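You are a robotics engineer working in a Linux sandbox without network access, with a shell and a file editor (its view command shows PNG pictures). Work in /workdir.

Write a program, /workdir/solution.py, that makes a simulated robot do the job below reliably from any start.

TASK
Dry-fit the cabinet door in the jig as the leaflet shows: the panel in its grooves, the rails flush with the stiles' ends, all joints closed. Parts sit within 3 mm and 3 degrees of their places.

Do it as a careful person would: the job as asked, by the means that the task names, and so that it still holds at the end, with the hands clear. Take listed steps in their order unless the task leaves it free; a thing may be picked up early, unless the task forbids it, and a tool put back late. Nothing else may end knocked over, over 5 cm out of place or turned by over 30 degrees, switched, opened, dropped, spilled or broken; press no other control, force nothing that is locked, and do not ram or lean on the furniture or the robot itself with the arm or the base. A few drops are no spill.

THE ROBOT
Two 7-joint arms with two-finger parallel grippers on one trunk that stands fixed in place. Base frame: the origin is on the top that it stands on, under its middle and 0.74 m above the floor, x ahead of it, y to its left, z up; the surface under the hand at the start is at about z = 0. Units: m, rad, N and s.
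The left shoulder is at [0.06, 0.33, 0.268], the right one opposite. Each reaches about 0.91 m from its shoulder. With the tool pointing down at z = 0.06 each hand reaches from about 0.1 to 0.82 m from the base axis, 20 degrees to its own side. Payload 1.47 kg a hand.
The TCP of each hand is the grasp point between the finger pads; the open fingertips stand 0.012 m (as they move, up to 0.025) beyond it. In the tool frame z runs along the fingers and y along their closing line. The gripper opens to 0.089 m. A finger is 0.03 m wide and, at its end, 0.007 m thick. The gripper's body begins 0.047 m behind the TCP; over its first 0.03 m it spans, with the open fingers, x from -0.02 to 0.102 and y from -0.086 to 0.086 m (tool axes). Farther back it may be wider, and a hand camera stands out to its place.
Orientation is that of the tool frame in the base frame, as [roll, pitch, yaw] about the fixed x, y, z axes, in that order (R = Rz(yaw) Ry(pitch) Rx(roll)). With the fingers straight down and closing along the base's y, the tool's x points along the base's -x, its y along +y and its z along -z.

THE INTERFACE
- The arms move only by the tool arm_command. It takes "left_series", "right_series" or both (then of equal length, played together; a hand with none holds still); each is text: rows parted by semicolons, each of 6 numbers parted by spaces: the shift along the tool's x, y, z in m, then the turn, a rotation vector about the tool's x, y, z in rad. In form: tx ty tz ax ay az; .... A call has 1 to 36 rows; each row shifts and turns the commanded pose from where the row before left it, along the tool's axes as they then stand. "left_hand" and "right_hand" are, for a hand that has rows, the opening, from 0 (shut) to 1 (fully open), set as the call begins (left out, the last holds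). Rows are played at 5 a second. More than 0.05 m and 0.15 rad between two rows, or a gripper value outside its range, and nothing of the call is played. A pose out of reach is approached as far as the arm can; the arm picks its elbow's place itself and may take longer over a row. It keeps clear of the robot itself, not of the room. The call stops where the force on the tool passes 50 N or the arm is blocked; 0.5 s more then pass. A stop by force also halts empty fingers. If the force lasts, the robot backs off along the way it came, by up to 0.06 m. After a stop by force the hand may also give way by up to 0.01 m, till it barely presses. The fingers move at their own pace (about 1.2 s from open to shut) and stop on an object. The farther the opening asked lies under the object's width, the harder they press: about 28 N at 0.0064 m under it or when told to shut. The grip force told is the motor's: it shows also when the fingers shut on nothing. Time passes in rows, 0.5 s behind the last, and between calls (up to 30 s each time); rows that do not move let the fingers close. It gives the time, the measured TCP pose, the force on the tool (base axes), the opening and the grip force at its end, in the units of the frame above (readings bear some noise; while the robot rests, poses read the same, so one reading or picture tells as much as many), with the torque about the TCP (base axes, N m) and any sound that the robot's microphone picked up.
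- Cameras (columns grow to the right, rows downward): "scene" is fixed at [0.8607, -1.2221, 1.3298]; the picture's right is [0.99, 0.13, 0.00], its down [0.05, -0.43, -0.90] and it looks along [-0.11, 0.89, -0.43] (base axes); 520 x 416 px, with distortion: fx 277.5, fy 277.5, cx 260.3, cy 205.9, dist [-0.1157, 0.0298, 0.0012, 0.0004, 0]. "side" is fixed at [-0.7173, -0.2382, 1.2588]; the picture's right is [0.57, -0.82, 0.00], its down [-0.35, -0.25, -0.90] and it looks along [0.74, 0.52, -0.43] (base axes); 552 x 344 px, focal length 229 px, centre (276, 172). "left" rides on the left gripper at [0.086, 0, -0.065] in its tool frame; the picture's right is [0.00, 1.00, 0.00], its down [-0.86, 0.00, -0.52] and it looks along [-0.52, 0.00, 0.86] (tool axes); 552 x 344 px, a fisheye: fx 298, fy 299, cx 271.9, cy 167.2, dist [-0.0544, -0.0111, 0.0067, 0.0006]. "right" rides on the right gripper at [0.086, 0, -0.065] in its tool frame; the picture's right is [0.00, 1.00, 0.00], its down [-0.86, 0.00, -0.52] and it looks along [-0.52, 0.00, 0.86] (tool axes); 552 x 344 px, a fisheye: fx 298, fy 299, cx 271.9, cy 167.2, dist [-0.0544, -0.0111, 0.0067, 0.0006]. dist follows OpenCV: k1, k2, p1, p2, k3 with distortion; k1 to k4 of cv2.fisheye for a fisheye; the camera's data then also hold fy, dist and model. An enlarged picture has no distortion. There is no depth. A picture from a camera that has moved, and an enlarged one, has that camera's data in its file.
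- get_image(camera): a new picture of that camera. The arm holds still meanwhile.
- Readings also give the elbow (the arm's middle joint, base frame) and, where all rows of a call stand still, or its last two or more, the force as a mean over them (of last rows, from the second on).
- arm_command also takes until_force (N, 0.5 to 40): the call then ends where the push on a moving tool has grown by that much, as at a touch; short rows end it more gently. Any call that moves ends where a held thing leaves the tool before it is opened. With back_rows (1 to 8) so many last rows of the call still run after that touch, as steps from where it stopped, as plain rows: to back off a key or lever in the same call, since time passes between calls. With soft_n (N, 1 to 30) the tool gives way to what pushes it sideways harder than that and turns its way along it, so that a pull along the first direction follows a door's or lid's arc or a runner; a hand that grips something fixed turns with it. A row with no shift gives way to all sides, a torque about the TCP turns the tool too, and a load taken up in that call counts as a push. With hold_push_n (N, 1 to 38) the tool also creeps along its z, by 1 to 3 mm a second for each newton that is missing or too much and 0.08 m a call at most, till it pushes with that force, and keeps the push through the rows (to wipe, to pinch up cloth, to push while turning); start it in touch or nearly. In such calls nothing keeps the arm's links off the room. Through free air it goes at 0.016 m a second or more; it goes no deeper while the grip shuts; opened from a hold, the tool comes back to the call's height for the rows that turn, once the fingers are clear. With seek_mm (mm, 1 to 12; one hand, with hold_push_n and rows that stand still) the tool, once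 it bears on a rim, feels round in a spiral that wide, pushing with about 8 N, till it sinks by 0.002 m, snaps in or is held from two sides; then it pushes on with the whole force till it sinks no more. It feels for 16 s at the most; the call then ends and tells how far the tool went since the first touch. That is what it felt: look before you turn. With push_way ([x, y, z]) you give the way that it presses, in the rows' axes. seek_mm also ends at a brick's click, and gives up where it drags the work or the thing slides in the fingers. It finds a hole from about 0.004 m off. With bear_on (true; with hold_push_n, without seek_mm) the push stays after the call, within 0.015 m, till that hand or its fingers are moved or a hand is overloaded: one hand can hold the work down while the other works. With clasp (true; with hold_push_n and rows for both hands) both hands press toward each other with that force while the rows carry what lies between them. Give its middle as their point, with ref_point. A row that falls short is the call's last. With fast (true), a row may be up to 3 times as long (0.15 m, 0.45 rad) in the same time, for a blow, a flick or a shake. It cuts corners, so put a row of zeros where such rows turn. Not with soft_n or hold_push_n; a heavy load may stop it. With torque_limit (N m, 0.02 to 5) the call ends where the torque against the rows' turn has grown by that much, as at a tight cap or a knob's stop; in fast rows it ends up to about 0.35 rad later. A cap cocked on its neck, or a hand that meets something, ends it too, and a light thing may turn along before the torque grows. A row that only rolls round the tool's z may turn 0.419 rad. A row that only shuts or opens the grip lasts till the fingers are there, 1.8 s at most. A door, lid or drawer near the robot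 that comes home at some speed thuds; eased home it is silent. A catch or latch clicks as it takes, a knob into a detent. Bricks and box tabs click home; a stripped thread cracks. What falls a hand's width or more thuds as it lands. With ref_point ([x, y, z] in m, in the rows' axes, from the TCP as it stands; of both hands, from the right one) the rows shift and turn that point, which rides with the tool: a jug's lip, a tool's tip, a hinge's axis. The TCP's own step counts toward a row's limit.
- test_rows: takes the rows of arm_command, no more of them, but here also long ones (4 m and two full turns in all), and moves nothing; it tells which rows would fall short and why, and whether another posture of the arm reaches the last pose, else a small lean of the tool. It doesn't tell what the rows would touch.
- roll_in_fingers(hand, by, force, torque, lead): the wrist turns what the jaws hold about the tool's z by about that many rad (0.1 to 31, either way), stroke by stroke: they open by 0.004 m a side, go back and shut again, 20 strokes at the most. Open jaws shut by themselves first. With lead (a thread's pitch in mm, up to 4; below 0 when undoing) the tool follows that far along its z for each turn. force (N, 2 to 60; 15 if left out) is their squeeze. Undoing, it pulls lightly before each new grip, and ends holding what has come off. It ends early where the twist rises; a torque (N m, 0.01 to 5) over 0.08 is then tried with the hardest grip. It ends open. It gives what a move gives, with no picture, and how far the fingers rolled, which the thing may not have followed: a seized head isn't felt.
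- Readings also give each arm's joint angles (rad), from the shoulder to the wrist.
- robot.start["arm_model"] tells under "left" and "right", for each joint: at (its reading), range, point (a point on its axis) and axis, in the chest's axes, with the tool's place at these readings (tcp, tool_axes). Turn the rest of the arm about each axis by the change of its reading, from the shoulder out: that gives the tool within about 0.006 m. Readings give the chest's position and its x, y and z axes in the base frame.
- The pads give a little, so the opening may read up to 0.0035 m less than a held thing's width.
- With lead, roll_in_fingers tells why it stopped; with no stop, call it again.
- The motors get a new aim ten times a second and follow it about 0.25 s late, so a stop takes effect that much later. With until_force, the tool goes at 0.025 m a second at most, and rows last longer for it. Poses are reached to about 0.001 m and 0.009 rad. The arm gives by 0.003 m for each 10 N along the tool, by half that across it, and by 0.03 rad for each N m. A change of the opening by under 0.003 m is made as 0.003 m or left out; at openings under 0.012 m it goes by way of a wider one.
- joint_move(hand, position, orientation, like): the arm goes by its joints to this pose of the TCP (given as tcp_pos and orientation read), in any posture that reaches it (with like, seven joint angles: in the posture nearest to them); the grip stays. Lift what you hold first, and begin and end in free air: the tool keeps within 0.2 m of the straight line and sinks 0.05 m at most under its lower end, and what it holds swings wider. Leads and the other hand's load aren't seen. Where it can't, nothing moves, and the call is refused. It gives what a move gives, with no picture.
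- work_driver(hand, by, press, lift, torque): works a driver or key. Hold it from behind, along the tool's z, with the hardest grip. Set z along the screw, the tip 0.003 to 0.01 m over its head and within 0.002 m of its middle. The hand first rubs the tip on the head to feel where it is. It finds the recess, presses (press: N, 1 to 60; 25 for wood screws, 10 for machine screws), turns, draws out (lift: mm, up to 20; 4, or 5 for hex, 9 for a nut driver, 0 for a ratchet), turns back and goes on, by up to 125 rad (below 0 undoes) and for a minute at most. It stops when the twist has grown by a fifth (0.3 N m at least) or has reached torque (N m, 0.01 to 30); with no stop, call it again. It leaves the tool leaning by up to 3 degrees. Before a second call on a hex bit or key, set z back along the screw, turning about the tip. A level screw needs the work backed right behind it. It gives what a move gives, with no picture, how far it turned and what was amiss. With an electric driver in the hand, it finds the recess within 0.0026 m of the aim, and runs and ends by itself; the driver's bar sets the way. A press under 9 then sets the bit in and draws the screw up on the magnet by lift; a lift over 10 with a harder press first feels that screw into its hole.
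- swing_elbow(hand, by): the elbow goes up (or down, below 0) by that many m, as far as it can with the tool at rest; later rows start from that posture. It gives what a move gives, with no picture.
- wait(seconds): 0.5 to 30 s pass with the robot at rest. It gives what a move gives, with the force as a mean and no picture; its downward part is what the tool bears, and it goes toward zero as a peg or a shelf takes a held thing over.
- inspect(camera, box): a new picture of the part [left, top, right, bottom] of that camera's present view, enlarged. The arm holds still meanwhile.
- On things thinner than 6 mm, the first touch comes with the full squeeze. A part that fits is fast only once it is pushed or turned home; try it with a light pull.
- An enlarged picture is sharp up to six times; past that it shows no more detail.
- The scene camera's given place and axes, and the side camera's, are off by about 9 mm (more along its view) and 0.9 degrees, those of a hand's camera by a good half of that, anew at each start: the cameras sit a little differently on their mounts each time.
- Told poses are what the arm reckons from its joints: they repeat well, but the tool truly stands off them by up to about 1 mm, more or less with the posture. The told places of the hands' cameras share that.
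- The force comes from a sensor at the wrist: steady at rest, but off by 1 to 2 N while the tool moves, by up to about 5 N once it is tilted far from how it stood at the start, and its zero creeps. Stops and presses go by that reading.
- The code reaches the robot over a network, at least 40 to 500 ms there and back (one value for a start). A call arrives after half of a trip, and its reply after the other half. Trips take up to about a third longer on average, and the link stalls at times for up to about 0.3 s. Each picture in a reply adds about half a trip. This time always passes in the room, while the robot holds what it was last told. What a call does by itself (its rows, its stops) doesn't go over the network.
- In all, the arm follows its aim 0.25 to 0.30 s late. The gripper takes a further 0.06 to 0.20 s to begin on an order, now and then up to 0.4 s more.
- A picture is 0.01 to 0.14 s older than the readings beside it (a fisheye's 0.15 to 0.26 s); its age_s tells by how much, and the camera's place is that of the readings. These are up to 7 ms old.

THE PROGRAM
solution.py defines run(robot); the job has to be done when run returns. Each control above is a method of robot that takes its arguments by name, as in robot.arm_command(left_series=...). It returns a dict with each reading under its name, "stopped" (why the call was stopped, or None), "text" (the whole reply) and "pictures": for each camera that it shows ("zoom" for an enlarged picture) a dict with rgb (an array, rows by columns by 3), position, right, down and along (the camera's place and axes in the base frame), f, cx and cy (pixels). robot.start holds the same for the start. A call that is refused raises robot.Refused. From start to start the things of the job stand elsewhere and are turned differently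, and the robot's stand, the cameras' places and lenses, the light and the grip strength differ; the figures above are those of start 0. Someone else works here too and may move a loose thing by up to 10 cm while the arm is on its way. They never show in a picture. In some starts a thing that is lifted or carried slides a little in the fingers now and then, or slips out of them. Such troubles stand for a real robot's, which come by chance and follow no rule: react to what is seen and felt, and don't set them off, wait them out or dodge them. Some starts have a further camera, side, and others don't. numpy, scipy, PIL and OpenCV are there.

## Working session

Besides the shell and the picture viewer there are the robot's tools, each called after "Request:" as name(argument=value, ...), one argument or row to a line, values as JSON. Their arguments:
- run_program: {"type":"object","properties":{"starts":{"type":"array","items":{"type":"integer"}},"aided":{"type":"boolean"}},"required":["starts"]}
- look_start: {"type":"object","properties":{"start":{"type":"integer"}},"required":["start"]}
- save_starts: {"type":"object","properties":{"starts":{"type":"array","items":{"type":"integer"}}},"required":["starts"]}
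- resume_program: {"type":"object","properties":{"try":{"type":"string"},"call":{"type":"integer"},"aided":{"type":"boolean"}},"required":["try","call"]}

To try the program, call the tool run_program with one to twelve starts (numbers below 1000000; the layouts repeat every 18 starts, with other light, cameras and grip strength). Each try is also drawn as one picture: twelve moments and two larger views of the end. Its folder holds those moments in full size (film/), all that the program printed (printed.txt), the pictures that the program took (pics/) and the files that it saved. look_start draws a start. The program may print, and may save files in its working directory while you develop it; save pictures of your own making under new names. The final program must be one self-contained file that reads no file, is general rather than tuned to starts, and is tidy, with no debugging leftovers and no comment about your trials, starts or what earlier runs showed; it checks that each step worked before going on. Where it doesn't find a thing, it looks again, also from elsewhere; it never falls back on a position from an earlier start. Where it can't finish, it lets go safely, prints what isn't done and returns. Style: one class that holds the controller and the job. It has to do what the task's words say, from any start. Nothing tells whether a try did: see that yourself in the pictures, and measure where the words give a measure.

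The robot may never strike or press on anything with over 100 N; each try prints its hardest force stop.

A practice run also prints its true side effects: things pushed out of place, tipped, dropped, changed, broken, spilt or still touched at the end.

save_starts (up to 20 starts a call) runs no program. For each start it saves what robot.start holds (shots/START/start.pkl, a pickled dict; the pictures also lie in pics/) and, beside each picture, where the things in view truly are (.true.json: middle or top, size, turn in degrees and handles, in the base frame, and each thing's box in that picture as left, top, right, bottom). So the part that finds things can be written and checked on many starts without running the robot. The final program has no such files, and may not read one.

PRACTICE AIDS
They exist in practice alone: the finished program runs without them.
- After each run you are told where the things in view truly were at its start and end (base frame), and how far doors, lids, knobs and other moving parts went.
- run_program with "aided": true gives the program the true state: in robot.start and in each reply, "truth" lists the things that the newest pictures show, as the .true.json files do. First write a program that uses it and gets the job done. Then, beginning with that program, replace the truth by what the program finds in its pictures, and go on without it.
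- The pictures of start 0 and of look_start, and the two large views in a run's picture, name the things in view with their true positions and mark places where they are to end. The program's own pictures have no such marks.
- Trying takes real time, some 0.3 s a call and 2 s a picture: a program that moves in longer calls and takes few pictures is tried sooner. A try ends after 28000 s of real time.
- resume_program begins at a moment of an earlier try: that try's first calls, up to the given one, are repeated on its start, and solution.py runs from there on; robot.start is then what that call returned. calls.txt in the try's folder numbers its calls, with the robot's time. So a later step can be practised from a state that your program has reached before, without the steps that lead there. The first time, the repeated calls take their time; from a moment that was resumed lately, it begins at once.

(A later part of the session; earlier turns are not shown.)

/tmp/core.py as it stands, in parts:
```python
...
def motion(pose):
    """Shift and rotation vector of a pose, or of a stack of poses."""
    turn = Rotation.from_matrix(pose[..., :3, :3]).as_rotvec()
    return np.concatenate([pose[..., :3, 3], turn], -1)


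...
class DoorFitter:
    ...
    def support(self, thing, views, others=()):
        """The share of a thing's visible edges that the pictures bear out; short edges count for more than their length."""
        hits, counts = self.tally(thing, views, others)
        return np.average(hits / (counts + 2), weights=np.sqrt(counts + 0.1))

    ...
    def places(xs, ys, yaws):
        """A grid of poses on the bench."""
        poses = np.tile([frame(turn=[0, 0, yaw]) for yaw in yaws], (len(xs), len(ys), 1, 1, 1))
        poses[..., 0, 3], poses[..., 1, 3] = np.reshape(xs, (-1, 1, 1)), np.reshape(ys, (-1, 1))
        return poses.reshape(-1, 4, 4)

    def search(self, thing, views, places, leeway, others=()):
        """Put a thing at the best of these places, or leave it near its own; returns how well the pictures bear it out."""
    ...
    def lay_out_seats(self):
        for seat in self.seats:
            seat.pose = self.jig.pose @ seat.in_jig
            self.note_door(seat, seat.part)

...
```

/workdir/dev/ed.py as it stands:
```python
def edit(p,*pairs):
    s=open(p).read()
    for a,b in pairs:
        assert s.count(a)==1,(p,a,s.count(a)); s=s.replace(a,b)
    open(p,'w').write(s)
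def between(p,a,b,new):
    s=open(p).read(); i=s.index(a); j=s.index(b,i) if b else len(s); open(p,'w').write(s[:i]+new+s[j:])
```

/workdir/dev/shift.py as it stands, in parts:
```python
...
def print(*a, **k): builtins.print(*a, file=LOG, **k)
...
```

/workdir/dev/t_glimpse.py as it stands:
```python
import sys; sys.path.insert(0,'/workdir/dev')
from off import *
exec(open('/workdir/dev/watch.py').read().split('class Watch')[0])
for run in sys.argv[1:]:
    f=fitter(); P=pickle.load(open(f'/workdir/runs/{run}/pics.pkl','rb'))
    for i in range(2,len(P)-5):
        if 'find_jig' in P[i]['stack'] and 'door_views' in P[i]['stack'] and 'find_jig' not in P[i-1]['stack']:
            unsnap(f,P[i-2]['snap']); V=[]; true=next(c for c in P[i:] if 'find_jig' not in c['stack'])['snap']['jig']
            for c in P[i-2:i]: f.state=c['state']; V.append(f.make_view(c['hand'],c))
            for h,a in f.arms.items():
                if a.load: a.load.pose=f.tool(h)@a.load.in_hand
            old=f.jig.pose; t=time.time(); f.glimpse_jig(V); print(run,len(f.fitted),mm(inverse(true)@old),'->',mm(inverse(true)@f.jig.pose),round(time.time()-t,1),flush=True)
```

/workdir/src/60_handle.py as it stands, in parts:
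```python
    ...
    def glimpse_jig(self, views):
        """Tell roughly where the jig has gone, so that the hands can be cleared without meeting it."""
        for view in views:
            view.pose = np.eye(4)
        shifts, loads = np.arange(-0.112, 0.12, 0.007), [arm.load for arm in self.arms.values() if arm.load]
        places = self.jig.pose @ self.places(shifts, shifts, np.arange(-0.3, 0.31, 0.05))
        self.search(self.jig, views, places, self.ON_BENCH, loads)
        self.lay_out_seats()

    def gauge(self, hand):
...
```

```bash
cd /workdir && cat > /tmp/e.py <<'E'
import sys; sys.path.insert(0,'/workdir/dev')
from ed import edit
edit('/workdir/src/60_handle.py',
('''        places = self.jig.pose @ self.places(shifts, shifts, np.arange(-0.3, 0.31, 0.05))
        self.search(self.jig, views, places, self.ON_BENCH, loads)
        self.lay_out_seats()
''','''        places, seen = self.jig.pose @ self.places(shifts, shifts, np.arange(-0.3, 0.31, 0.05)), Record(**vars(self.jig))
        if self.search(seen, views, places, self.ON_BENCH, loads) > 0.45:
            self.jig.pose = seen.pose
            self.lay_out_seats()
        print('   glimpse', round(self.support(seen, views, loads), 2), motion(seen.pose)[[0, 1, 5]])  #D
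'''))
E
dev/py /tmp/e.py; sed -i 's/^exec(open/import core; core.mm=None\nexec(open/' dev/t_glimpse.py; dev/py dev/t_glimpse.py 046_start322 047_start32{4,5,6,7,8,9} 047_start33{0,1} | paste - - | cut -c1-150
```

```text
   glimpse 0.73 [0.5556 0.0647 1.6361]	046_start322 0 [3.1 99.8 0.0|-0 -0 -29] -> [-1.1 -0.3 0.0|-0 -0 -1] 0.5
   glimpse 0.64 [0.4664 0.0197 1.3656]	047_start324 3 [-87.4 -48.8 -0.0|0 0 15] -> [-0.5 0.4 -0.0|0 0 12] 0.5
   glimpse 0.31 [ 0.4289 -0.0149  1.3482]	047_start324 4 [-42.2 -91.0 0.0|-0 -0 -14] -> [-42.2 -91.0 0.0|-0 -0 -14] 0.5
   glimpse 0.62 [ 0.5284  0.1269 -0.0277]	047_start325 1 [-41.8 90.7 0.0|-0 0 -16] -> [-0.1 -1.1 0.0|-0 0 -4] 0.5
   glimpse 0.59 [ 0.5282  0.1282 -0.028 ]	047_start325 4 [27.6 14.3 -0.0|0 -0 7] -> [0.5 0.6 -0.0|0 -0 3] 0.6
   glimpse 0.61 [ 0.503   0.0156 -0.298 ]	047_start326 1 [-42.5 90.6 -0.0|-0 -0 4] -> [0.8 0.1 0.0|-0 -0 7] 0.6
   glimpse 0.62 [ 0.5022  0.0159 -0.3008]	047_start326 3 [-35.6 48.4 -0.0|0 -0 -11] -> [-0.9 -0.4 -0.0|0 -0 -7] 0.5
   glimpse 0.78 [ 0.5244  0.0106 -0.5846]	047_start327 0 [-10.3 -5.9 0.0|0 -0 -8] -> [-0.4 0.4 0.0|-0 -0 -11] 0.6
   glimpse 0.66 [ 0.5241  0.0104 -0.5837]	047_start327 1 [12.7 -59.3 0.0|0 0 13] -> [-0.0 -0.4 0.0|-0 0 4] 0.6
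   glimpse 0.43 [0.5036 0.0518 1.5606]	047_start328 2 [97.3 -23.3 0.0|-0 0 18] -> [97.3 -23.3 0.0|-0 0 18] 0.6
   glimpse 0.58 [0.5023 0.0392 1.5542]	047_start328 3 [-16.0 -23.9 -0.0|-0 -0 -7] -> [0.5 2.1 -0.0|-0 -0 7] 0.6
   glimpse 0.67 [0.4506 0.0194 0.4321]	047_start329 2 [14.7 -99.0 -0.0|0 0 15] -> [-1.1 -1.4 -0.0|0 0 9] 0.5
   glimpse 0.64 [ 0.4472  0.0355 -0.656 ]	047_start330 2 [63.7 77.0 -0.0|0 -0 -5] -> [-1.4 1.5 -0.0|0 -0 -12] 0.5
   glimpse 0.53 [ 0.4469  0.0339 -0.6322]	047_start330 4 [70.4 71.6 -0.0|0 0 30] -> [1.6 -1.7 -0.0|0 0 41] 0.5
   glimpse 0.32 [ 0.5549 -0.2136 -0.0747]	047_start331 1 [79.5 -61.2 -0.0|0 0 8] -> [79.5 -61.2 -0.0|0 0 8] 0.5
   glimpse 0.6 [ 0.4781 -0.0638 -0.1288]	047_start331 3 [-23.7 -22.6 -0.0|-0 0 -6] -> [-0.1 -1.9 -0.0|-0 0 -5] 0.7
```

```bash
cd /workdir && ls && wc -l src/* && cat dev/final dev/build
```

```text
__pycache__
backup
dev
pics
runs
shots
solution.py
src
start0
view
    82 src/00_head.py
   133 src/10_shape.py
   407 src/20_arm.py
    49 src/30_look.py
   199 src/40_fit.py
   193 src/45_find.py
   126 src/50_grasp.py
   661 src/60_handle.py
   147 src/70_job.py
    90 src/80_run.py
  2087 total
#!/bin/sh
cd /workdir && { cat src/*.py | grep -v '#D$'; printf '\n\ndef run(robot):\n    DoorFitter(robot).run()\n'; } > solution.py && python3 -m py_compile solution.py
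#!/bin/sh
cd /workdir && cat src/*.py dev/watch.py dev/${1:-main}.py > solution.py && python3 -m py_compile solution.py
```

```bash
cd /workdir && cat src/70_job.py src/80_run.py && cat dev/mkresume.py dev/watch.py dev/shift.py | head -150
```

```text
    # ------------------------------------------------------------------ getting ready

    def park(self, hand):
        """Take a hand up and out to its own side."""
        arm = self.arms[hand]
        if arm.rest is None or self.gaps(hand, arm.rest).min() < 0.03 or not self.allowed(hand, arm.rest[None])[0]:
            places = self.places([0.47, 0.55, 0.63], [1.5 * arm.foot[1]], np.arange(-3, 3, 0.6))
            options = [self.posture_for(hand, place @ frame([0, 0, 0.29], self.DOWN)) for place in places]
            options = [(cost + abs(posture[6]), posture) for posture, cost in options if posture is not None]
            if not options:
                raise RuntimeError(f'the {hand} arm has no room to wait')
            arm.rest = min(options, key=lambda option: option[0])[1]
        if length(arm.rest - self.joints(hand)) > 0.2:
            self.travel(hand, arm.rest)

    def find_jig(self, hand):
        """See the jig from all round, which also shows how the camera sits on its mount."""
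        def fit(pose, on_mount, first):
            jig.pose, mount.pose = pose, on_mount
            door = [Record(shape=seat.kind.shape, pose=pose @ seat.in_jig) for seat in self.seats if seat.part]
            self.adjust([jig], views, [(jig, self.ON_BENCH), (mount, self.ON_MOUNT)],
                        (20, 16, 16, 12, 12, 8, 8, 8, 6, 6, 4, 4, 3, 2, 2)[first:], door)
            return Record(quality=self.support(jig, views, door), pose=jig.pose, on_mount=mount.pose)

        mount, jig, side = self.arms[hand].mount, Record(shape=self.jig.shape), 1 if hand == 'left' else -1
        last, on_mount = frame([0.49, 0.03, 0]) if self.jig.pose is None else self.jig.pose, mount.pose
        views = self.views_of(hand, [*last[:2, 3], 0.03], upright=True, offsets=[
            (-0.14, 0, 0.39), (0.01, -0.12 * side, 0.37), (0.17, 0.03 * side, 0.36), (0.01, 0.23 * side, 0.35)])
        plate = self.find_steel_plate(views)
        plate = plate @ frame(turn=[0, 0, np.pi * (plate[:3, 0] @ last[:3, 0] < 0)])  # its ends look alike
        guesses = [last] + [plate @ frame([shift, 0, 0]) for shift in (0, 0.02, -0.02)]
        fits = [fit(guess, on_mount, first) for guess in guesses for first in (0, 5)]
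        for (jig_shift, jig_turn), (shift, turn) in self.random.normal(
                0, [self.ON_BENCH / 4, self.ON_MOUNT / 2], (20, 2, 6)).reshape(-1, 2, 2, 3):
            best = max(fits, key=lambda found: found.quality)
            fits.append(fit(best.pose @ frame(jig_shift, jig_turn), best.on_mount @ frame(shift, turn), 8))
        best = max(fits, key=lambda found: found.quality)
        print('calibrate', hand, round(best.quality, 2), motion(best.pose)[[0, 1, 5]], mm(best.on_mount))  #D
        if best.quality < 0.55:
            mount.pose = on_mount
            raise RuntimeError(f'the {hand} camera does not show the jig')
        self.jig.pose, self.jig.quality, mount.pose, self.bench_views = best.pose, best.quality, best.on_mount, views
        self.lay_out_seats()

    def find_leaflet(self):
        views = self.views_of('right', [0.19, 0, 0.14], [(0.33, -0.35, 0.33), (0.45, -0.1, 0.33)])
        places = self.places(np.arange(0.12, 0.27, 0.006), np.arange(-0.13, 0.13, 0.008), np.arange(1.25, 1.9, 0.03))
        self.find(self.leaflet, views, places, [self.jig])
        self.bench_views = self.bench_views[:4] + views

    def find_wall(self):
        views = self.views_of('right', [0, 0.38, 0.47], [(0.42, -0.36, 0.19), (0.3, -0.5, 0.15)])
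        views += self.views_of('right', [0.58, -0.42, 0], [(-0.1, 0.1, 0.45)], half_angle=0.57)
        places = self.places(np.arange(-0.08, 0.08, 0.008), np.arange(0.38, 0.68, 0.008), np.arange(-0.1, 0.1, 0.012))
        self.find(self.wall, self.bench_views + views, places, [self.jig, self.leaflet])

    def find(self, thing, views, places, others):
        seen = Record(shape=thing.shape, pose=None)
        quality = self.search(seen, views, places, self.ON_BENCH, others)
        print('find', thing.name, round(quality, 2), motion(seen.pose)[[0, 1, 5]])  #D
        if quality < 0.4:
            raise RuntimeError(f'the pictures do not show the {thing.name}')
        thing.pose = seen.pose

    def slide_leaflet(self, goal):
        """Take the leaflet by its top edge and carry it just over the bench to another place."""
        def way_to(tool):
            return [frame([0.03, 0, 0.09]) @ tool, frame([-0.006, 0, 0.04]) @ tool, tool]

        start, options = self.leaflet.pose, []
        self.leaflet.pose = min(start, goal, key=lambda pose: pose[1, 3])
        for along, lean, roll in itertools.product((0, 0.03, -0.03), (0, 0.3, -0.3), (0, np.pi)):
            grasp = self.SHEET @ frame([along, 0.001, 0.287], [0, np.pi + lean, 0]) @ frame(turn=[0, 0, roll])
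            posture, cost = self.posture_for('right', *way_to(start @ grasp), *way_to(goal @ grasp)[::-1])
            options.append((cost + 30 * abs(along), posture, grasp))
        self.leaflet.pose, (cost, posture, grasp) = start, min(options, key=lambda option: option[0])
        if cost == np.inf:
            raise RuntimeError('the right hand cannot move the leaflet')
        self.travel('right', posture)
        self.grip('right', 0.06)
        if not self.feel('right', way_to(start @ grasp)):
            self.grip('right', 0)
            up = frame([0, 0, 0.004])
            self.feel('right', [up @ start @ grasp, up @ goal @ grasp, goal @ grasp], force=10)
            self.grip('right', 0.06)
        self.leaflet.pose = self.tool('right') @ inverse(grasp)
        self.play('right', way_to(self.tool('right'))[::-1], 0.015)
        self.grip('right', 0.089)
        self.persist(self.find_leaflet)

    def bring_leaflet(self, goal):
        for tolerance in (0.004, 0.01, 0.015, 0.03):
            if length(moved(self.leaflet.pose - goal, self.leaflet.shape.corners)).max() < tolerance:
                return self.park('right')
            if tolerance < 0.03:
                self.slide_leaflet(goal)
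        raise RuntimeError('the leaflet does not come along')

    # Postures that sketch the left arm's way: round the stud, between the rod's tip and the mast, up, and forward.
    WAY_OUT = np.array([[0.15, -0.95, -1.1, 1.55, -0.75, 1.75, 1.6], [-0.25, -0.82, -0.8, 1.3, -0.9, 1.8, 1.1],
                        [-0.8, -1.05, -0.2, 1.65, -1.1, 2.05, 0.8], [-0.85, -1.2, 0, 1.7, -0.2, 2.15, 0.85],
                        [-0.9, -1.15, 0.2, 1.78, -0.05, 1.5, 0.85], [-1.45, -1.3, 0.5, 1.72, -0.25, 1.4, 0.8],
                        [-1.78, -1.1, 0.8, 1.6, -0.25, 1.2, 0.5], [-1.75, -0.3, 0.9, 1.48, -0.05, 1.1, 0.25],
                        [-1.2, 0.45, 1.3, 1.48, 0.2, 1.15, 0.1], [-0.6, 0.75, 0.95, 1.35, 0.45, 1.35, 0],
                        [0.2, 0.55, 0.1, 1.2, 0.1, 1.45, 0]])

    def way_out(self):
        """Join the sketched way where that is easiest, and fit it to the room as measured."""
        now = self.joints('left')
        room = [self.gaps('left', self.spaced([now, posture], 0.1)).min() for posture in self.WAY_OUT]
        rest = self.WAY_OUT[np.argmax(np.minimum(room, 0) + 1e-4 * np.arange(len(room))):]
        return self.ease('left', np.vstack([self.explore('left', now, rest[0]), rest[1:]]), 80)

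    def place_aside(self):
        """The nearest place for the leaflet that is clear of the left arm's way out, the right arm's foot and the jig."""
        def cost(move):
            foot = self.box([-0.21, -0.097, 0], [0.21, 0.097, 0.01], home @ move)
            lacks = [0.006 - (self.distance(self.sheet(home @ move), middles[:, 0]) - radii[0]).min(),
                     0.077 - self.distance(foot, self.arms['right'].foot),
                     0.008 - self.distance(foot, moved(self.jig.pose, self.jig.shape.corners)).min()]
            return 100 * np.maximum(lacks, 0).sum() + np.abs(motion(move)) @ [1, 3, 0, 0, 0, 1]

        home, self.leaflet.pose = self.leaflet.pose, self.leaflet.pose @ frame([-0.1, 0, 0])
        middles, radii = self.body('left', self.way_out())
        self.leaflet.pose = home
        moves = self.places(-np.arange(0, 0.14, 0.01), -np.arange(0, 0.04, 0.01), (0, 0.04, 0.08, 0.12))
        return home @ min(moves, key=cost)

    def free_left_arm(self):
        """Bring the left elbow out from behind the rod. Its shoulder sweeps wide, so the leaflet may have to make way."""
        self.persist(self.find_wall)
        if self.joints('left')[1] < 0.05:
            self.park('right')
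            self.bring_leaflet(self.place_aside())
            self.follow('left', self.way_out())

    def get_ready(self):
        self.persist(self.find_jig, 'right')
        self.persist(self.find_leaflet)
        home = self.leaflet.pose
        self.persist(self.free_left_arm)
        aside, self.leaflet.pose = self.leaflet.pose, home
        self.park('left')
        self.leaflet.pose = aside
        self.bring_leaflet(home)
        self.persist(self.find_jig, 'left')

    # ------------------------------------------------------------------ the job

    def persist(self, step, *arguments):
        """Take a step, three times at most."""
        for tries_left in (2, 1, 0):
            try:
                return step(*arguments)
            except self.troubles as trouble:
                if not tries_left:
                    raise
                print(f'Setback: {trouble}.')
                self.relooks += 1

    def lay_out_seats(self):
        for seat in self.seats:
            seat.pose = self.jig.pose @ seat.in_jig
            self.note_door(seat, seat.part)

    def fill(self, seat):
        """Bring a part into a seat, for choice the one that stands most nearly as it is needed."""
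        parts = [part for part in self.loose if part.kind is seat.kind]
        for part in sorted(parts, key=lambda part: -(seat.pose @ part.kind.alike @ inverse(part.pose))[:, 2, 2].max()):
            self.examine(part)
            if self.apart(part, seat.pose)[0] < 0.0025:
                self.forget(part)
                return self.note_door(seat, part)
            giver, taker, meeting = self.choose_holds(part, seat)
            print(self.robot.n, seat.name, giver and show(giver, part.pose), meeting and show(taker, taker.goal))  #D
            if giver:
                self.fetch(part, giver, taker, meeting)
                return self.set_in(seat, taker)
        if not any(self.rescue(part) for part in parts):
            self.loose = []
            raise RuntimeError(f'no {seat.kind.name} can be grasped')
        return self.clear_hands()

    def clear_hands(self):
        """Both hands up, empty and open."""
        hands = [hand for hand, arm in self.arms.items() if arm.rest is not None]
        for hand in sorted(hands, key=lambda hand: self.arms[hand].load is not None):
            self.rise(hand)
            if self.arms[hand].load:
                self.put_down(hand)
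            self.grip(hand, 0.089)
            self.park(hand)

    def assemble(self):
        """Fill the seats in their order, and take stock again after each setback."""
        setbacks, upset = 0, False
        for _ in range(45):
            try:
                if upset:
                    self.clear_hands()
                if upset or len(self.fitted) == len(self.seats):
                    self.check_door()
                upset, empty = False, [seat for seat in self.seats if not seat.part]
                if not empty:
                    return
                self.find_missing_parts()
                self.fill(empty[0])
            except self.troubles as trouble:
                print(self.robot.n, end=' ')  #D
                print(f'Setback: {trouble}.')
                setbacks, upset, self.relooks = setbacks + 1, True, self.relooks + 1
                if setbacks > 8:  #D
                    raise  #D
                if setbacks > 15:
                    raise

    def tidy_up(self):
        self.clear_hands()
        try:
            self.put_board_back()
        except self.troubles:
            self.clear_hands()
            raise

    def run(self):
        try:
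            self.get_ready()
            self.assemble()
            print('The door is dry-fitted.')
        except self.troubles as trouble:
            missing = [seat.name for seat in self.seats if not seat.part]
            print(f'Giving up: {trouble}. Not done: {", ".join([*missing, "the last check of the door"])}.')
        try:
            self.persist(self.tidy_up)
        except self.troubles as trouble:
            print(f'Not tidied up: {trouble}.')
# usage: mkresume.py RUN picidx [python statements run before assemble]
import sys,pickle,os,base64
run,k=sys.argv[1],int(sys.argv[2]); P=pickle.load(open(f'/workdir/runs/{run}/pics.pkl','rb')); c=P[k]
main=open('/workdir/dev/main.py').read()
extra=sys.argv[3] if len(sys.argv)>3 else 'pass'
main=main.replace("    try: f.run()",f"    def ready():\n        unsnap(f, pickle.loads({pickle.dumps(c['snap'])!r}))\n        {extra}\n    f.get_ready = ready; globals()['MAX_CALLS'] = {os.environ.get('CALLS',300)}\n    try: f.run()")
open('/workdir/dev/resume.py','w').write(main); os.system('/workdir/dev/build resume'); print('call',c['call']-1,c['stack'])


import pickle, time
np.set_printoptions(precision=4, suppress=True, linewidth=170)
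import traceback
MAX_CALLS = 3000
def pack(p): return p and {k: (v.name if k == 'kind' else vars(v) if k == 'grasp' else v) for k, v in vars(p).items() if k != 'shape'}
def snap(f): return dict(jig=f.jig.pose, leaf=f.leaflet.pose, wall=f.wall.pose, boards={h: b.pose for h, b in f.boards.items()}, bhome=f.boards['left'].home, arms={h: (a.mount.pose, a.rest, pack(a.load)) for h, a in f.arms.items()}, loose=[pack(p) for p in f.loose], seats=[pack(t.part) for t in f.seats])
def unsnap(f, S):
    def unpack(d): return d and Record(**{**d, 'kind': getattr(f, d['kind']), 'shape': getattr(f, d['kind']).shape, 'grasp': Record(**d.get('grasp', {}))})
    f.jig.pose, f.leaflet.pose, f.wall.pose = S['jig'], S['leaf'], S['wall']; f.loose = [unpack(d) for d in S['loose']]
    for h, a in f.arms.items(): f.boards[h].pose = S['boards'][h]; a.mount.pose, a.rest, a.load = *S['arms'][h][:2], unpack(S['arms'][h][2])
    for t, d in zip(f.seats, S['seats']): t.part = unpack(d)
    f.jig.quality = 0.8; f.boards['left'].home = S.get('bhome'); f.jig.pose is None or f.lay_out_seats()
class Watch:
    def __init__(s, r): s.r = r; s.start = r.start; s.Refused = r.Refused; s.pics = []; s.trace = []; s.n = 0; s.tag = ''
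    def __getattr__(s, n):
        def f(**k):
            assert s.n < MAX_CALLS
            o = getattr(s.r, n)(**k); s.n += 1
            for l in o['text'].split('\n'):
                if 'leant' in l or ('stopped' in l and 'until_force' not in k): print('!!', s.n, n, l[:130], o.get(('left' if 'left' in l or 'left_series' in k else 'right') + '_joint angles'))
            if n == 'inspect':
                c = dict(o['pictures']['zoom']); c.update(hand=k['camera'], state=s.last, call=s.n, tag=s.tag, truth=o.get('truth')); c['snap'] = snap(s.f); c['stack'] = [fr.name for fr in traceback.extract_stack()[-9:-2]]; s.pics.append(c); print(f'<{len(s.pics) - 1}>', end='')
            else: s.last = {a: b for a, b in o.items() if a not in ('pictures', 'text', 'truth')}; s.trace.append((s.n, n, s.last, [fr.name for fr in traceback.extract_stack()[-7:-1]]))
            return o
        return f
    def save(s): pickle.dump(s.trace, open('trace.pkl', 'wb')); pickle.dump(s.pics, open('pics.pkl', 'wb')); print('cpu', round(time.process_time()), 'calls', s.n, 'pics', len(s.pics))
def mm(T): return '[' + ' '.join(f'{v:.1f}' for v in 1000 * motion(T)[:3]) + '|' + ' '.join(f'{v:.0f}' for v in 1000 * motion(T)[3:]) + ']'
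def show(h, pose):
    T = pose @ h.grasp.pose
    return f"{h.hand[0]} w{h.grasp.width*1000:.0f} o{[round(o*1000) for o in h.openings]} t{np.round(h.grasp.touch*1000).astype(int)} lean{np.degrees(np.arccos(min(1,-T[2,2]))):.0f} c{h.cost:.0f}"
import builtins, io, traceback
LOG = io.StringIO()
def print(*a, **k): builtins.print(*a, file=LOG, **k)
def run(robot):
    w = Watch(robot); f = w.f = DoorFitter(w)
    rng = np.random.default_rng(int(abs(sum(robot.start['left_joint angles']) + sum(robot.start['right_tcp_pos'])) * 1e4))
    todo, set_in = [int(k) for k in rng.choice(5, 2, replace=False)], f.set_in
    def shifted(seat, hold):
        if len(f.fitted) in todo:
            todo.remove(len(f.fitted)); a, d = rng.uniform(0, 6.28), rng.choice([0.012, 0.03, 0.06, 0.1]); move = frame([d * np.cos(a), d * np.sin(a), 0])
            if (move @ f.jig.pose)[0, 3] < 0.44: move[0, 3] *= -1
            f.jig.pose = move @ f.jig.pose; f.lay_out_seats(); hold.goal = move @ hold.goal; print('!! shifted', len(f.fitted), move[:2, 3])
            part = f.arms[hold.hand].load; q = f.posture_for(hold.hand, *f.way_down(part, hold.goal, hold.grasp))[0]
            if q is not None: hold.postures = [q]
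        return set_in(seat, hold)
    f.set_in = shifted
    try: f.run()
    except AssertionError: print('!! call limit')
    except Exception: print('!!', traceback.format_exc().replace('\n', '\n!! '))
    w.save(); open('log.txt', 'w').write(LOG.getvalue())
    pickle.dump(dict(snap=snap(f), state=w.last), open('end.pkl', 'wb'))
    shown = 0
    for l in LOG.getvalue().split('\n'):
        if any(k in l for k in ('!!', 'Setback', 'Giving', 'fitted', 'drag ', 'tidied', 'nudged')) and 'held thing' not in l:
            shown += 'leant' in l
            if shown < 5 or 'leant' not in l: builtins.print(l[:130 if '!!' in l else 85])
```

```bash
cd /workdir && cat src/45_find.py && diff -r backup/src_047 src
```

```text
    # ------------------------------------------------------------------ finding the parts

    def things(self, *but):
        """Everything known to stand on the bench."""
        things = [self.jig, self.leaflet, *self.boards.values(), *self.loose, *self.fitted]
        return [thing for thing in things if thing.pose is not None and not any(thing is other for other in but)]

    def sight_lines(self, view):
        """The straight edges of a picture: their ends in pixels, and the rays through these."""
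        grey = np.uint8(np.clip(150 + 130 * (view.tone[..., 1] - np.median(view.tone[..., 1])), 0, 255))
        ends = cv2.createLineSegmentDetector(quant=1.0).detect(grey)[0].reshape(-1, 2, 2)
        camera, ends = self.camera(view), ends[np.argsort(-length(ends[:, 1] - ends[:, 0]))]
        rays = np.dstack([(ends - view.centre) / view.focal, np.ones((len(ends), 2))]) @ camera[:3, :3].T
        off_leaflet = ~self.hidden(self.leaflet, camera[:3, 3], camera[:3, 3] + rays.mean(1))
        return ends[off_leaflet][:260], rays[off_leaflet][:260]

    def edges_in_space(self, views):
        """Straight edges over the bench that two pictures agree on, best first: [edge, end, 3]."""
        found = []
        for (a, (_, rays)), (b, (ends, far)) in itertools.permutations([(v, self.sight_lines(v)) for v in views], 2):
            eye, planes = self.camera(a)[:3, 3], unit(np.cross(far[:, 0], far[:, 1]))
            ranges = planes @ (self.camera(b)[:3, 3] - eye) / (rays @ planes.T + 1e-12)
            heights = eye[2] + ranges * rays[..., 2:]
            crossing = np.abs(unit(np.cross(rays[:, 0], rays[:, 1])) @ planes.T) < 0.985
            i, j = np.nonzero(crossing & np.all((heights > -0.003) & (heights < 0.17), 1))
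            edges, span = eye + ranges[i, :, j, None] * rays[i], ends[j, 1:] - ends[j, :1]
            low, high = np.sort(np.sum((self.pixels(b, edges) - ends[j, :1]) * span, 2) / length(span) ** 2).T
            shared = (np.minimum(high, 1) - np.maximum(low, 0)) / (np.maximum(high, 1) - np.minimum(low, 0))
            found.append(np.c_[edges.reshape(-1, 6), shared][shared > 0.4])
        found = np.vstack(found)
        edges = found[:, :6].reshape(-1, 2, 3)
        points, ways = np.linspace(edges[:, 0], edges[:, 1], 7)[1:-1], unit(edges[:, 1] - edges[:, 0])
        scores = found[:, 6] + sum(np.minimum(2 * self.on_edges(view, points, ways, 2), 1).mean(0) ** 2 for view in views)
        return edges[np.argsort(-scores)[:3000]]

    @staticmethod
    def corners(edges):
        """Where two edges meet at a right angle: the corner, its three directions and how far both edges reach."""
        middles, ways, spans = edges.mean(1), unit(edges[:, 1] - edges[:, 0]), length(edges[:, 1] - edges[:, 0])
        i, j = np.nonzero((np.abs(ways @ ways.T) < 0.12) & (spans[:, None] > spans) & (cdist(middles, middles) < 0.2))
        apart = middles[j] - middles[i]
        first, second = -np.sum(apart * ways[i], 1), np.sum(apart * ways[j], 1)
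        u, v = ways[i] * np.sign(first)[:, None], ways[j] * np.sign(second)[:, None]
        w = unit(np.cross(u, v))
        middle, half = np.abs(np.c_[first, second]), np.c_[spans[i], spans[j]] / 2
        meet = (np.abs(np.sum(apart * w, 1)) < 0.003) & np.all((middle - half > -0.004) & (middle - half < 0.03), 1)
        return (middles[i] - middle[:, :1] * u)[meet], np.stack([u, np.cross(w, u), w], 2)[meet], (middle + half)[meet]

    @staticmethod
    def level_corners(edges):
        """The same for both ends of each level edge, taken for the top edge of a part that stands or lies."""
        edges = edges[np.abs(unit(edges[:, 1] - edges[:, 0])[:, 2]) < 0.2]
        edges = np.r_[edges, edges[:, ::-1]]
        spans, u = length(edges[:, 1] - edges[:, 0]), unit(edges[:, 1] - edges[:, 0])
        w = unit(np.cross(u, [0, 0, -1]))
        return edges[:, 0], np.stack([u, np.cross(w, u), w], 2), np.c_[spans, spans * np.nan]

    def guesses(self, kind, edges, views):
        """Poses that put a part's corner on one of the edges' corners, the likeliest distinct ones."""
        origins, ways, spans = map(np.concatenate, zip(self.corners(edges), self.level_corners(edges)))
        poses = []
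        for order, side in itertools.product(itertools.permutations(range(3)), (1, -1)):
            size = kind.size[list(order)]
            fits = ~np.any((spans > size[:2] + 0.005) | (spans < 0.3 * size[:2]), 1)
            some = np.tile(np.eye(4), (fits.sum(), 1, 1))
            some[:, :3, order] = ways[fits]
            some[:, :3, 1] *= np.linalg.det(some)[:, None]
            some[:, :3, 3] = origins[fits] + ways[fits] @ (size * [1, 1, side] / 2)
            poses.append(some)
        poses = np.concatenate(poses)
        poses = poses[poses[:, 2, 3] - np.abs(poses[:, 2, :3]) @ kind.size / 2 > -0.006]
        cells = np.c_[poses[:, :3, 3] / 0.003, np.abs(poses[:, :3, :3]).reshape(-1, 9) / 0.08].round()
        poses = poses[np.unique(cells, axis=0, return_index=True)[1]]
        signs = np.array([np.roll([along, a, b], axis) for axis in range(3) for a in (1, -1) for b in (1, -1)
                          for along in ((-0.75, -0.25, 0.25, 0.75) if axis != 1 else (0,))])
        points, faces = moved(poses, signs * kind.size / 2), np.trunc(signs)
        along = (faces == 0) @ poses[:, :3, :3].transpose(0, 2, 1)
        scores = 0
        for view in views:
            eyes = moved(inverse(poses), self.camera(view)[None, :3, 3])
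            seen = np.any(eyes * faces > kind.size / 2, 2)
            scores = scores + (seen * self.on_edges(view, points, along, 2)).sum(1) / seen.sum(1)
        chosen = []
        while len(chosen) < 8 and scores.max(initial=0) > 0:
            chosen.append(poses[scores.argmax()])
            scores[np.abs(moved(inverse(chosen[-1]), points) / (kind.size / 2 + 0.005)).max((1, 2)) < 1] = 0
        return chosen

    def redness(self, part, views, others):
        """The share of a part's visible bulk that is redder than the bench, as the door's wood is."""
        points, votes = moved(part.pose, part.shape.filling), [np.zeros(1)]
        for view in views:
            column, row = np.rint(self.pixels(view, points[self.visible(view, points, others)])).astype(int).T
            red = cv2.blur(view.tone[..., 0] - view.tone[..., 1], (5, 5))
            votes.append(np.clip((red[row, column] - np.median(red[::8, ::8])) / 0.04, 0, 1))
        return np.concatenate(votes).mean()

    def settle(self, part, views, reaches, jolts):
        """Fit a loose part, then jolt the fit off edges that only look right. The views give a little, as the arm does."""
        def fit(start):
            part.pose = start
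            self.adjust([part], views, [(part, self.LOOSE)] + [(view, self.IN_VIEW / 4) for view in views], reaches, others)
            found = Record(pose=part.pose, evidence=self.evidence(part, views, others),
                           support=self.support(part, views, others))
            for view in views:
                view.pose = np.eye(4)
            return found

        others, confused = self.things(part), part.kind.confused
        fits, radii = [fit(start) for start in part.pose @ confused[:2]], length(part.kind.size * (1 - np.eye(3))) / 2
        for k, (shift, swing) in enumerate(self.random.normal(0, 0.003, (jolts, 2, 3))):
            best = max(fits, key=lambda found: found.evidence if k % 5 else found.support)
            fits.append(fit(best.pose @ confused[k % len(confused)] @ frame(shift, swing / radii)))
        best = max(fits, key=lambda found: found.evidence)
        part.pose = best.pose
        part.quality = best.support * (0.4 + 0.6 * self.redness(part, views, others))

    def room_between(self, shape, poses, things):
        """The least gap between a shape, at any of these poses, and the things; negative where they overlap."""
        least, poses = 0.05, np.reshape(poses, (-1, 4, 4))
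        for thing in things:
            into = inverse(thing.pose) @ poses
            for solid, points in ((thing.shape, moved(into, shape.points)),
                                  (shape, moved(inverse(into), thing.shape.points))):
                near = np.all((points > solid.low - 0.02) & (points < solid.high + 0.02), -1)
                least = self.depth(solid, points[near]).min(initial=least)
        return least

    def find_parts(self, views, wanted):
        """Add to the loose parts those of the wanted kinds that the pictures show."""
        edges = self.edges_in_space(views)
        for kind in wanted:
            for thing in self.things():
                edges = edges[self.depth(thing.shape, moved(inverse(thing.pose), edges)).max(1) > 0.0025]
            guesses = self.guesses(kind, edges[:900], views) + [seat.pose for seat in self.seats if seat.kind is kind]
            parts = [Record(kind=kind, shape=kind.shape, pose=pose) for pose in guesses
                     if self.room_between(kind.shape, pose, self.things()) > -0.005]
            for part in parts:
                self.settle(part, views, (5, 4, 3, 3, 2, 2), 0)
            print('   find', kind.name, sorted([round(float(p.quality), 2) for p in parts])[::-1][:3])  #D
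            parts = [part for part in parts if part.quality > 0.54]
            self.loose += sorted(parts, key=lambda part: -part.quality)[:1]

    def find_board(self, hand, views):
        board, side = self.boards[hand], np.arange(0.1, 0.58, 0.007) * (1 if hand == 'left' else -1)
        if board.pose is not None:
            self.adjust([board], views, [(board, self.ON_BENCH)], (8, 6, 4, 3, 2, 2), self.things(board))
        if board.pose is None or self.support(board, views, self.things(board)) < 0.4:
            board.pose, places = None, self.places(np.arange(0.38, 0.62, 0.007), side, np.arange(0, np.pi, 0.06))
            if self.search(board, views, places, self.ON_BENCH, self.things()) < 0.3:
                board.pose = None

    def survey(self, middle, with_board):
        """Look over a piece of the bench from four sides; forget what is no longer there and note what is."""
        hand, side = ('left', 1) if middle[1] > 0.1 else ('right', -1)
        self.park(self.OTHER[hand])
        views = self.views_of(hand, [*middle, 0.03], half_angle=0.55, offsets=[
            (0.03, 0.21 * side, 0.4), (0.22, 0, 0.4), (0.01, -0.22 * side, 0.4), (-0.13, -0.04 * side, 0.44)])
        self.loose = [part for part in self.loose if length(part.pose[:2, 3] - middle) > 0.2]
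        if with_board:
            self.find_board(hand, views)
        wanted = [self.stile, self.stile, self.panel, self.rail, self.rail]
        for part in self.loose + self.fitted:
            del wanted[[kind is part.kind for kind in wanted].index(True)]
        self.find_parts(views, wanted)

    def find_missing_parts(self):
        """Look for parts that are not accounted for: where one was last seen, then all over the bench."""
        places = [(0.49, 0.37), (0.5, -0.25), (0.5, 0.05), (0.36, 0.3), (0.36, -0.3), (0.56, 0.46), (0.56, -0.4), (0.36, 0)]
        bench = self.wall.pose[:2, 3] - [0, 0.52]
        if self.last_seen is not None:
            places.insert(0, np.clip(self.last_seen - bench, (0.36, -0.4), (0.56, 0.46)))
            places.sort(key=lambda place: length(bench + place - self.last_seen))
        for place in places:
            if len(self.loose + self.fitted) < len(self.seats):
                self.survey(bench + place, with_board=abs(place[1]) > 0.2)

    def examine(self, part):
        """Take a close look at a loose part from three sides, above all for where its groove is."""
        hand, middle = 'left' if part.pose[1, 3] > 0.05 else 'right', part.pose[:3, 3]
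        self.park(self.OTHER[hand])
        views = self.views_of(hand, middle, [(0, -0.19, 0.29), (0.17, 0, 0.3), (0, 0.19, 0.29)],
                              half_angle=0.18 + length(part.kind.size))
        before = part.pose  #D
        self.settle(part, views, (12, 8, 6, 4, 3, 2, 2), 60)
        print('   examine', part.kind.name, round(part.quality, 2), mm(inverse(before) @ part.pose))  #D
        if part.quality < 0.45:
            self.forget(part)
            raise RuntimeError(f'the {part.kind.name} is no longer where it was')

    def forget(self, part):
        self.loose, self.last_seen = [other for other in self.loose if other is not part], part.pose[:2, 3]
diff -r backup/src_047/60_handle.py src/60_handle.py
524,527c524,526
<             busy = working or 'left'
<             self.rise(busy)
<             self.park(busy)
<             self.find_jig(self.OTHER[busy])
---
>             self.glimpse_jig(views)
>             self.clear_hands()
>             self.find_jig('right')
529a529,539
> 
>     def glimpse_jig(self, views):
>         """Tell roughly where the jig has gone, so that the hands can be cleared without meeting it."""
>         for view in views:
>             view.pose = np.eye(4)
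>         shifts, loads = np.arange(-0.112, 0.12, 0.007), [arm.load for arm in self.arms.values() if arm.load]
>         places, seen = self.jig.pose @ self.places(shifts, shifts, np.arange(-0.3, 0.31, 0.05)), Record(**vars(self.jig))
>         if self.search(seen, views, places, self.ON_BENCH, loads) > 0.45:
>             self.jig.pose = seen.pose
>             self.lay_out_seats()
>         print('   glimpse', round(self.support(seen, views, loads), 2), motion(seen.pose)[[0, 1, 5]])  #D
```

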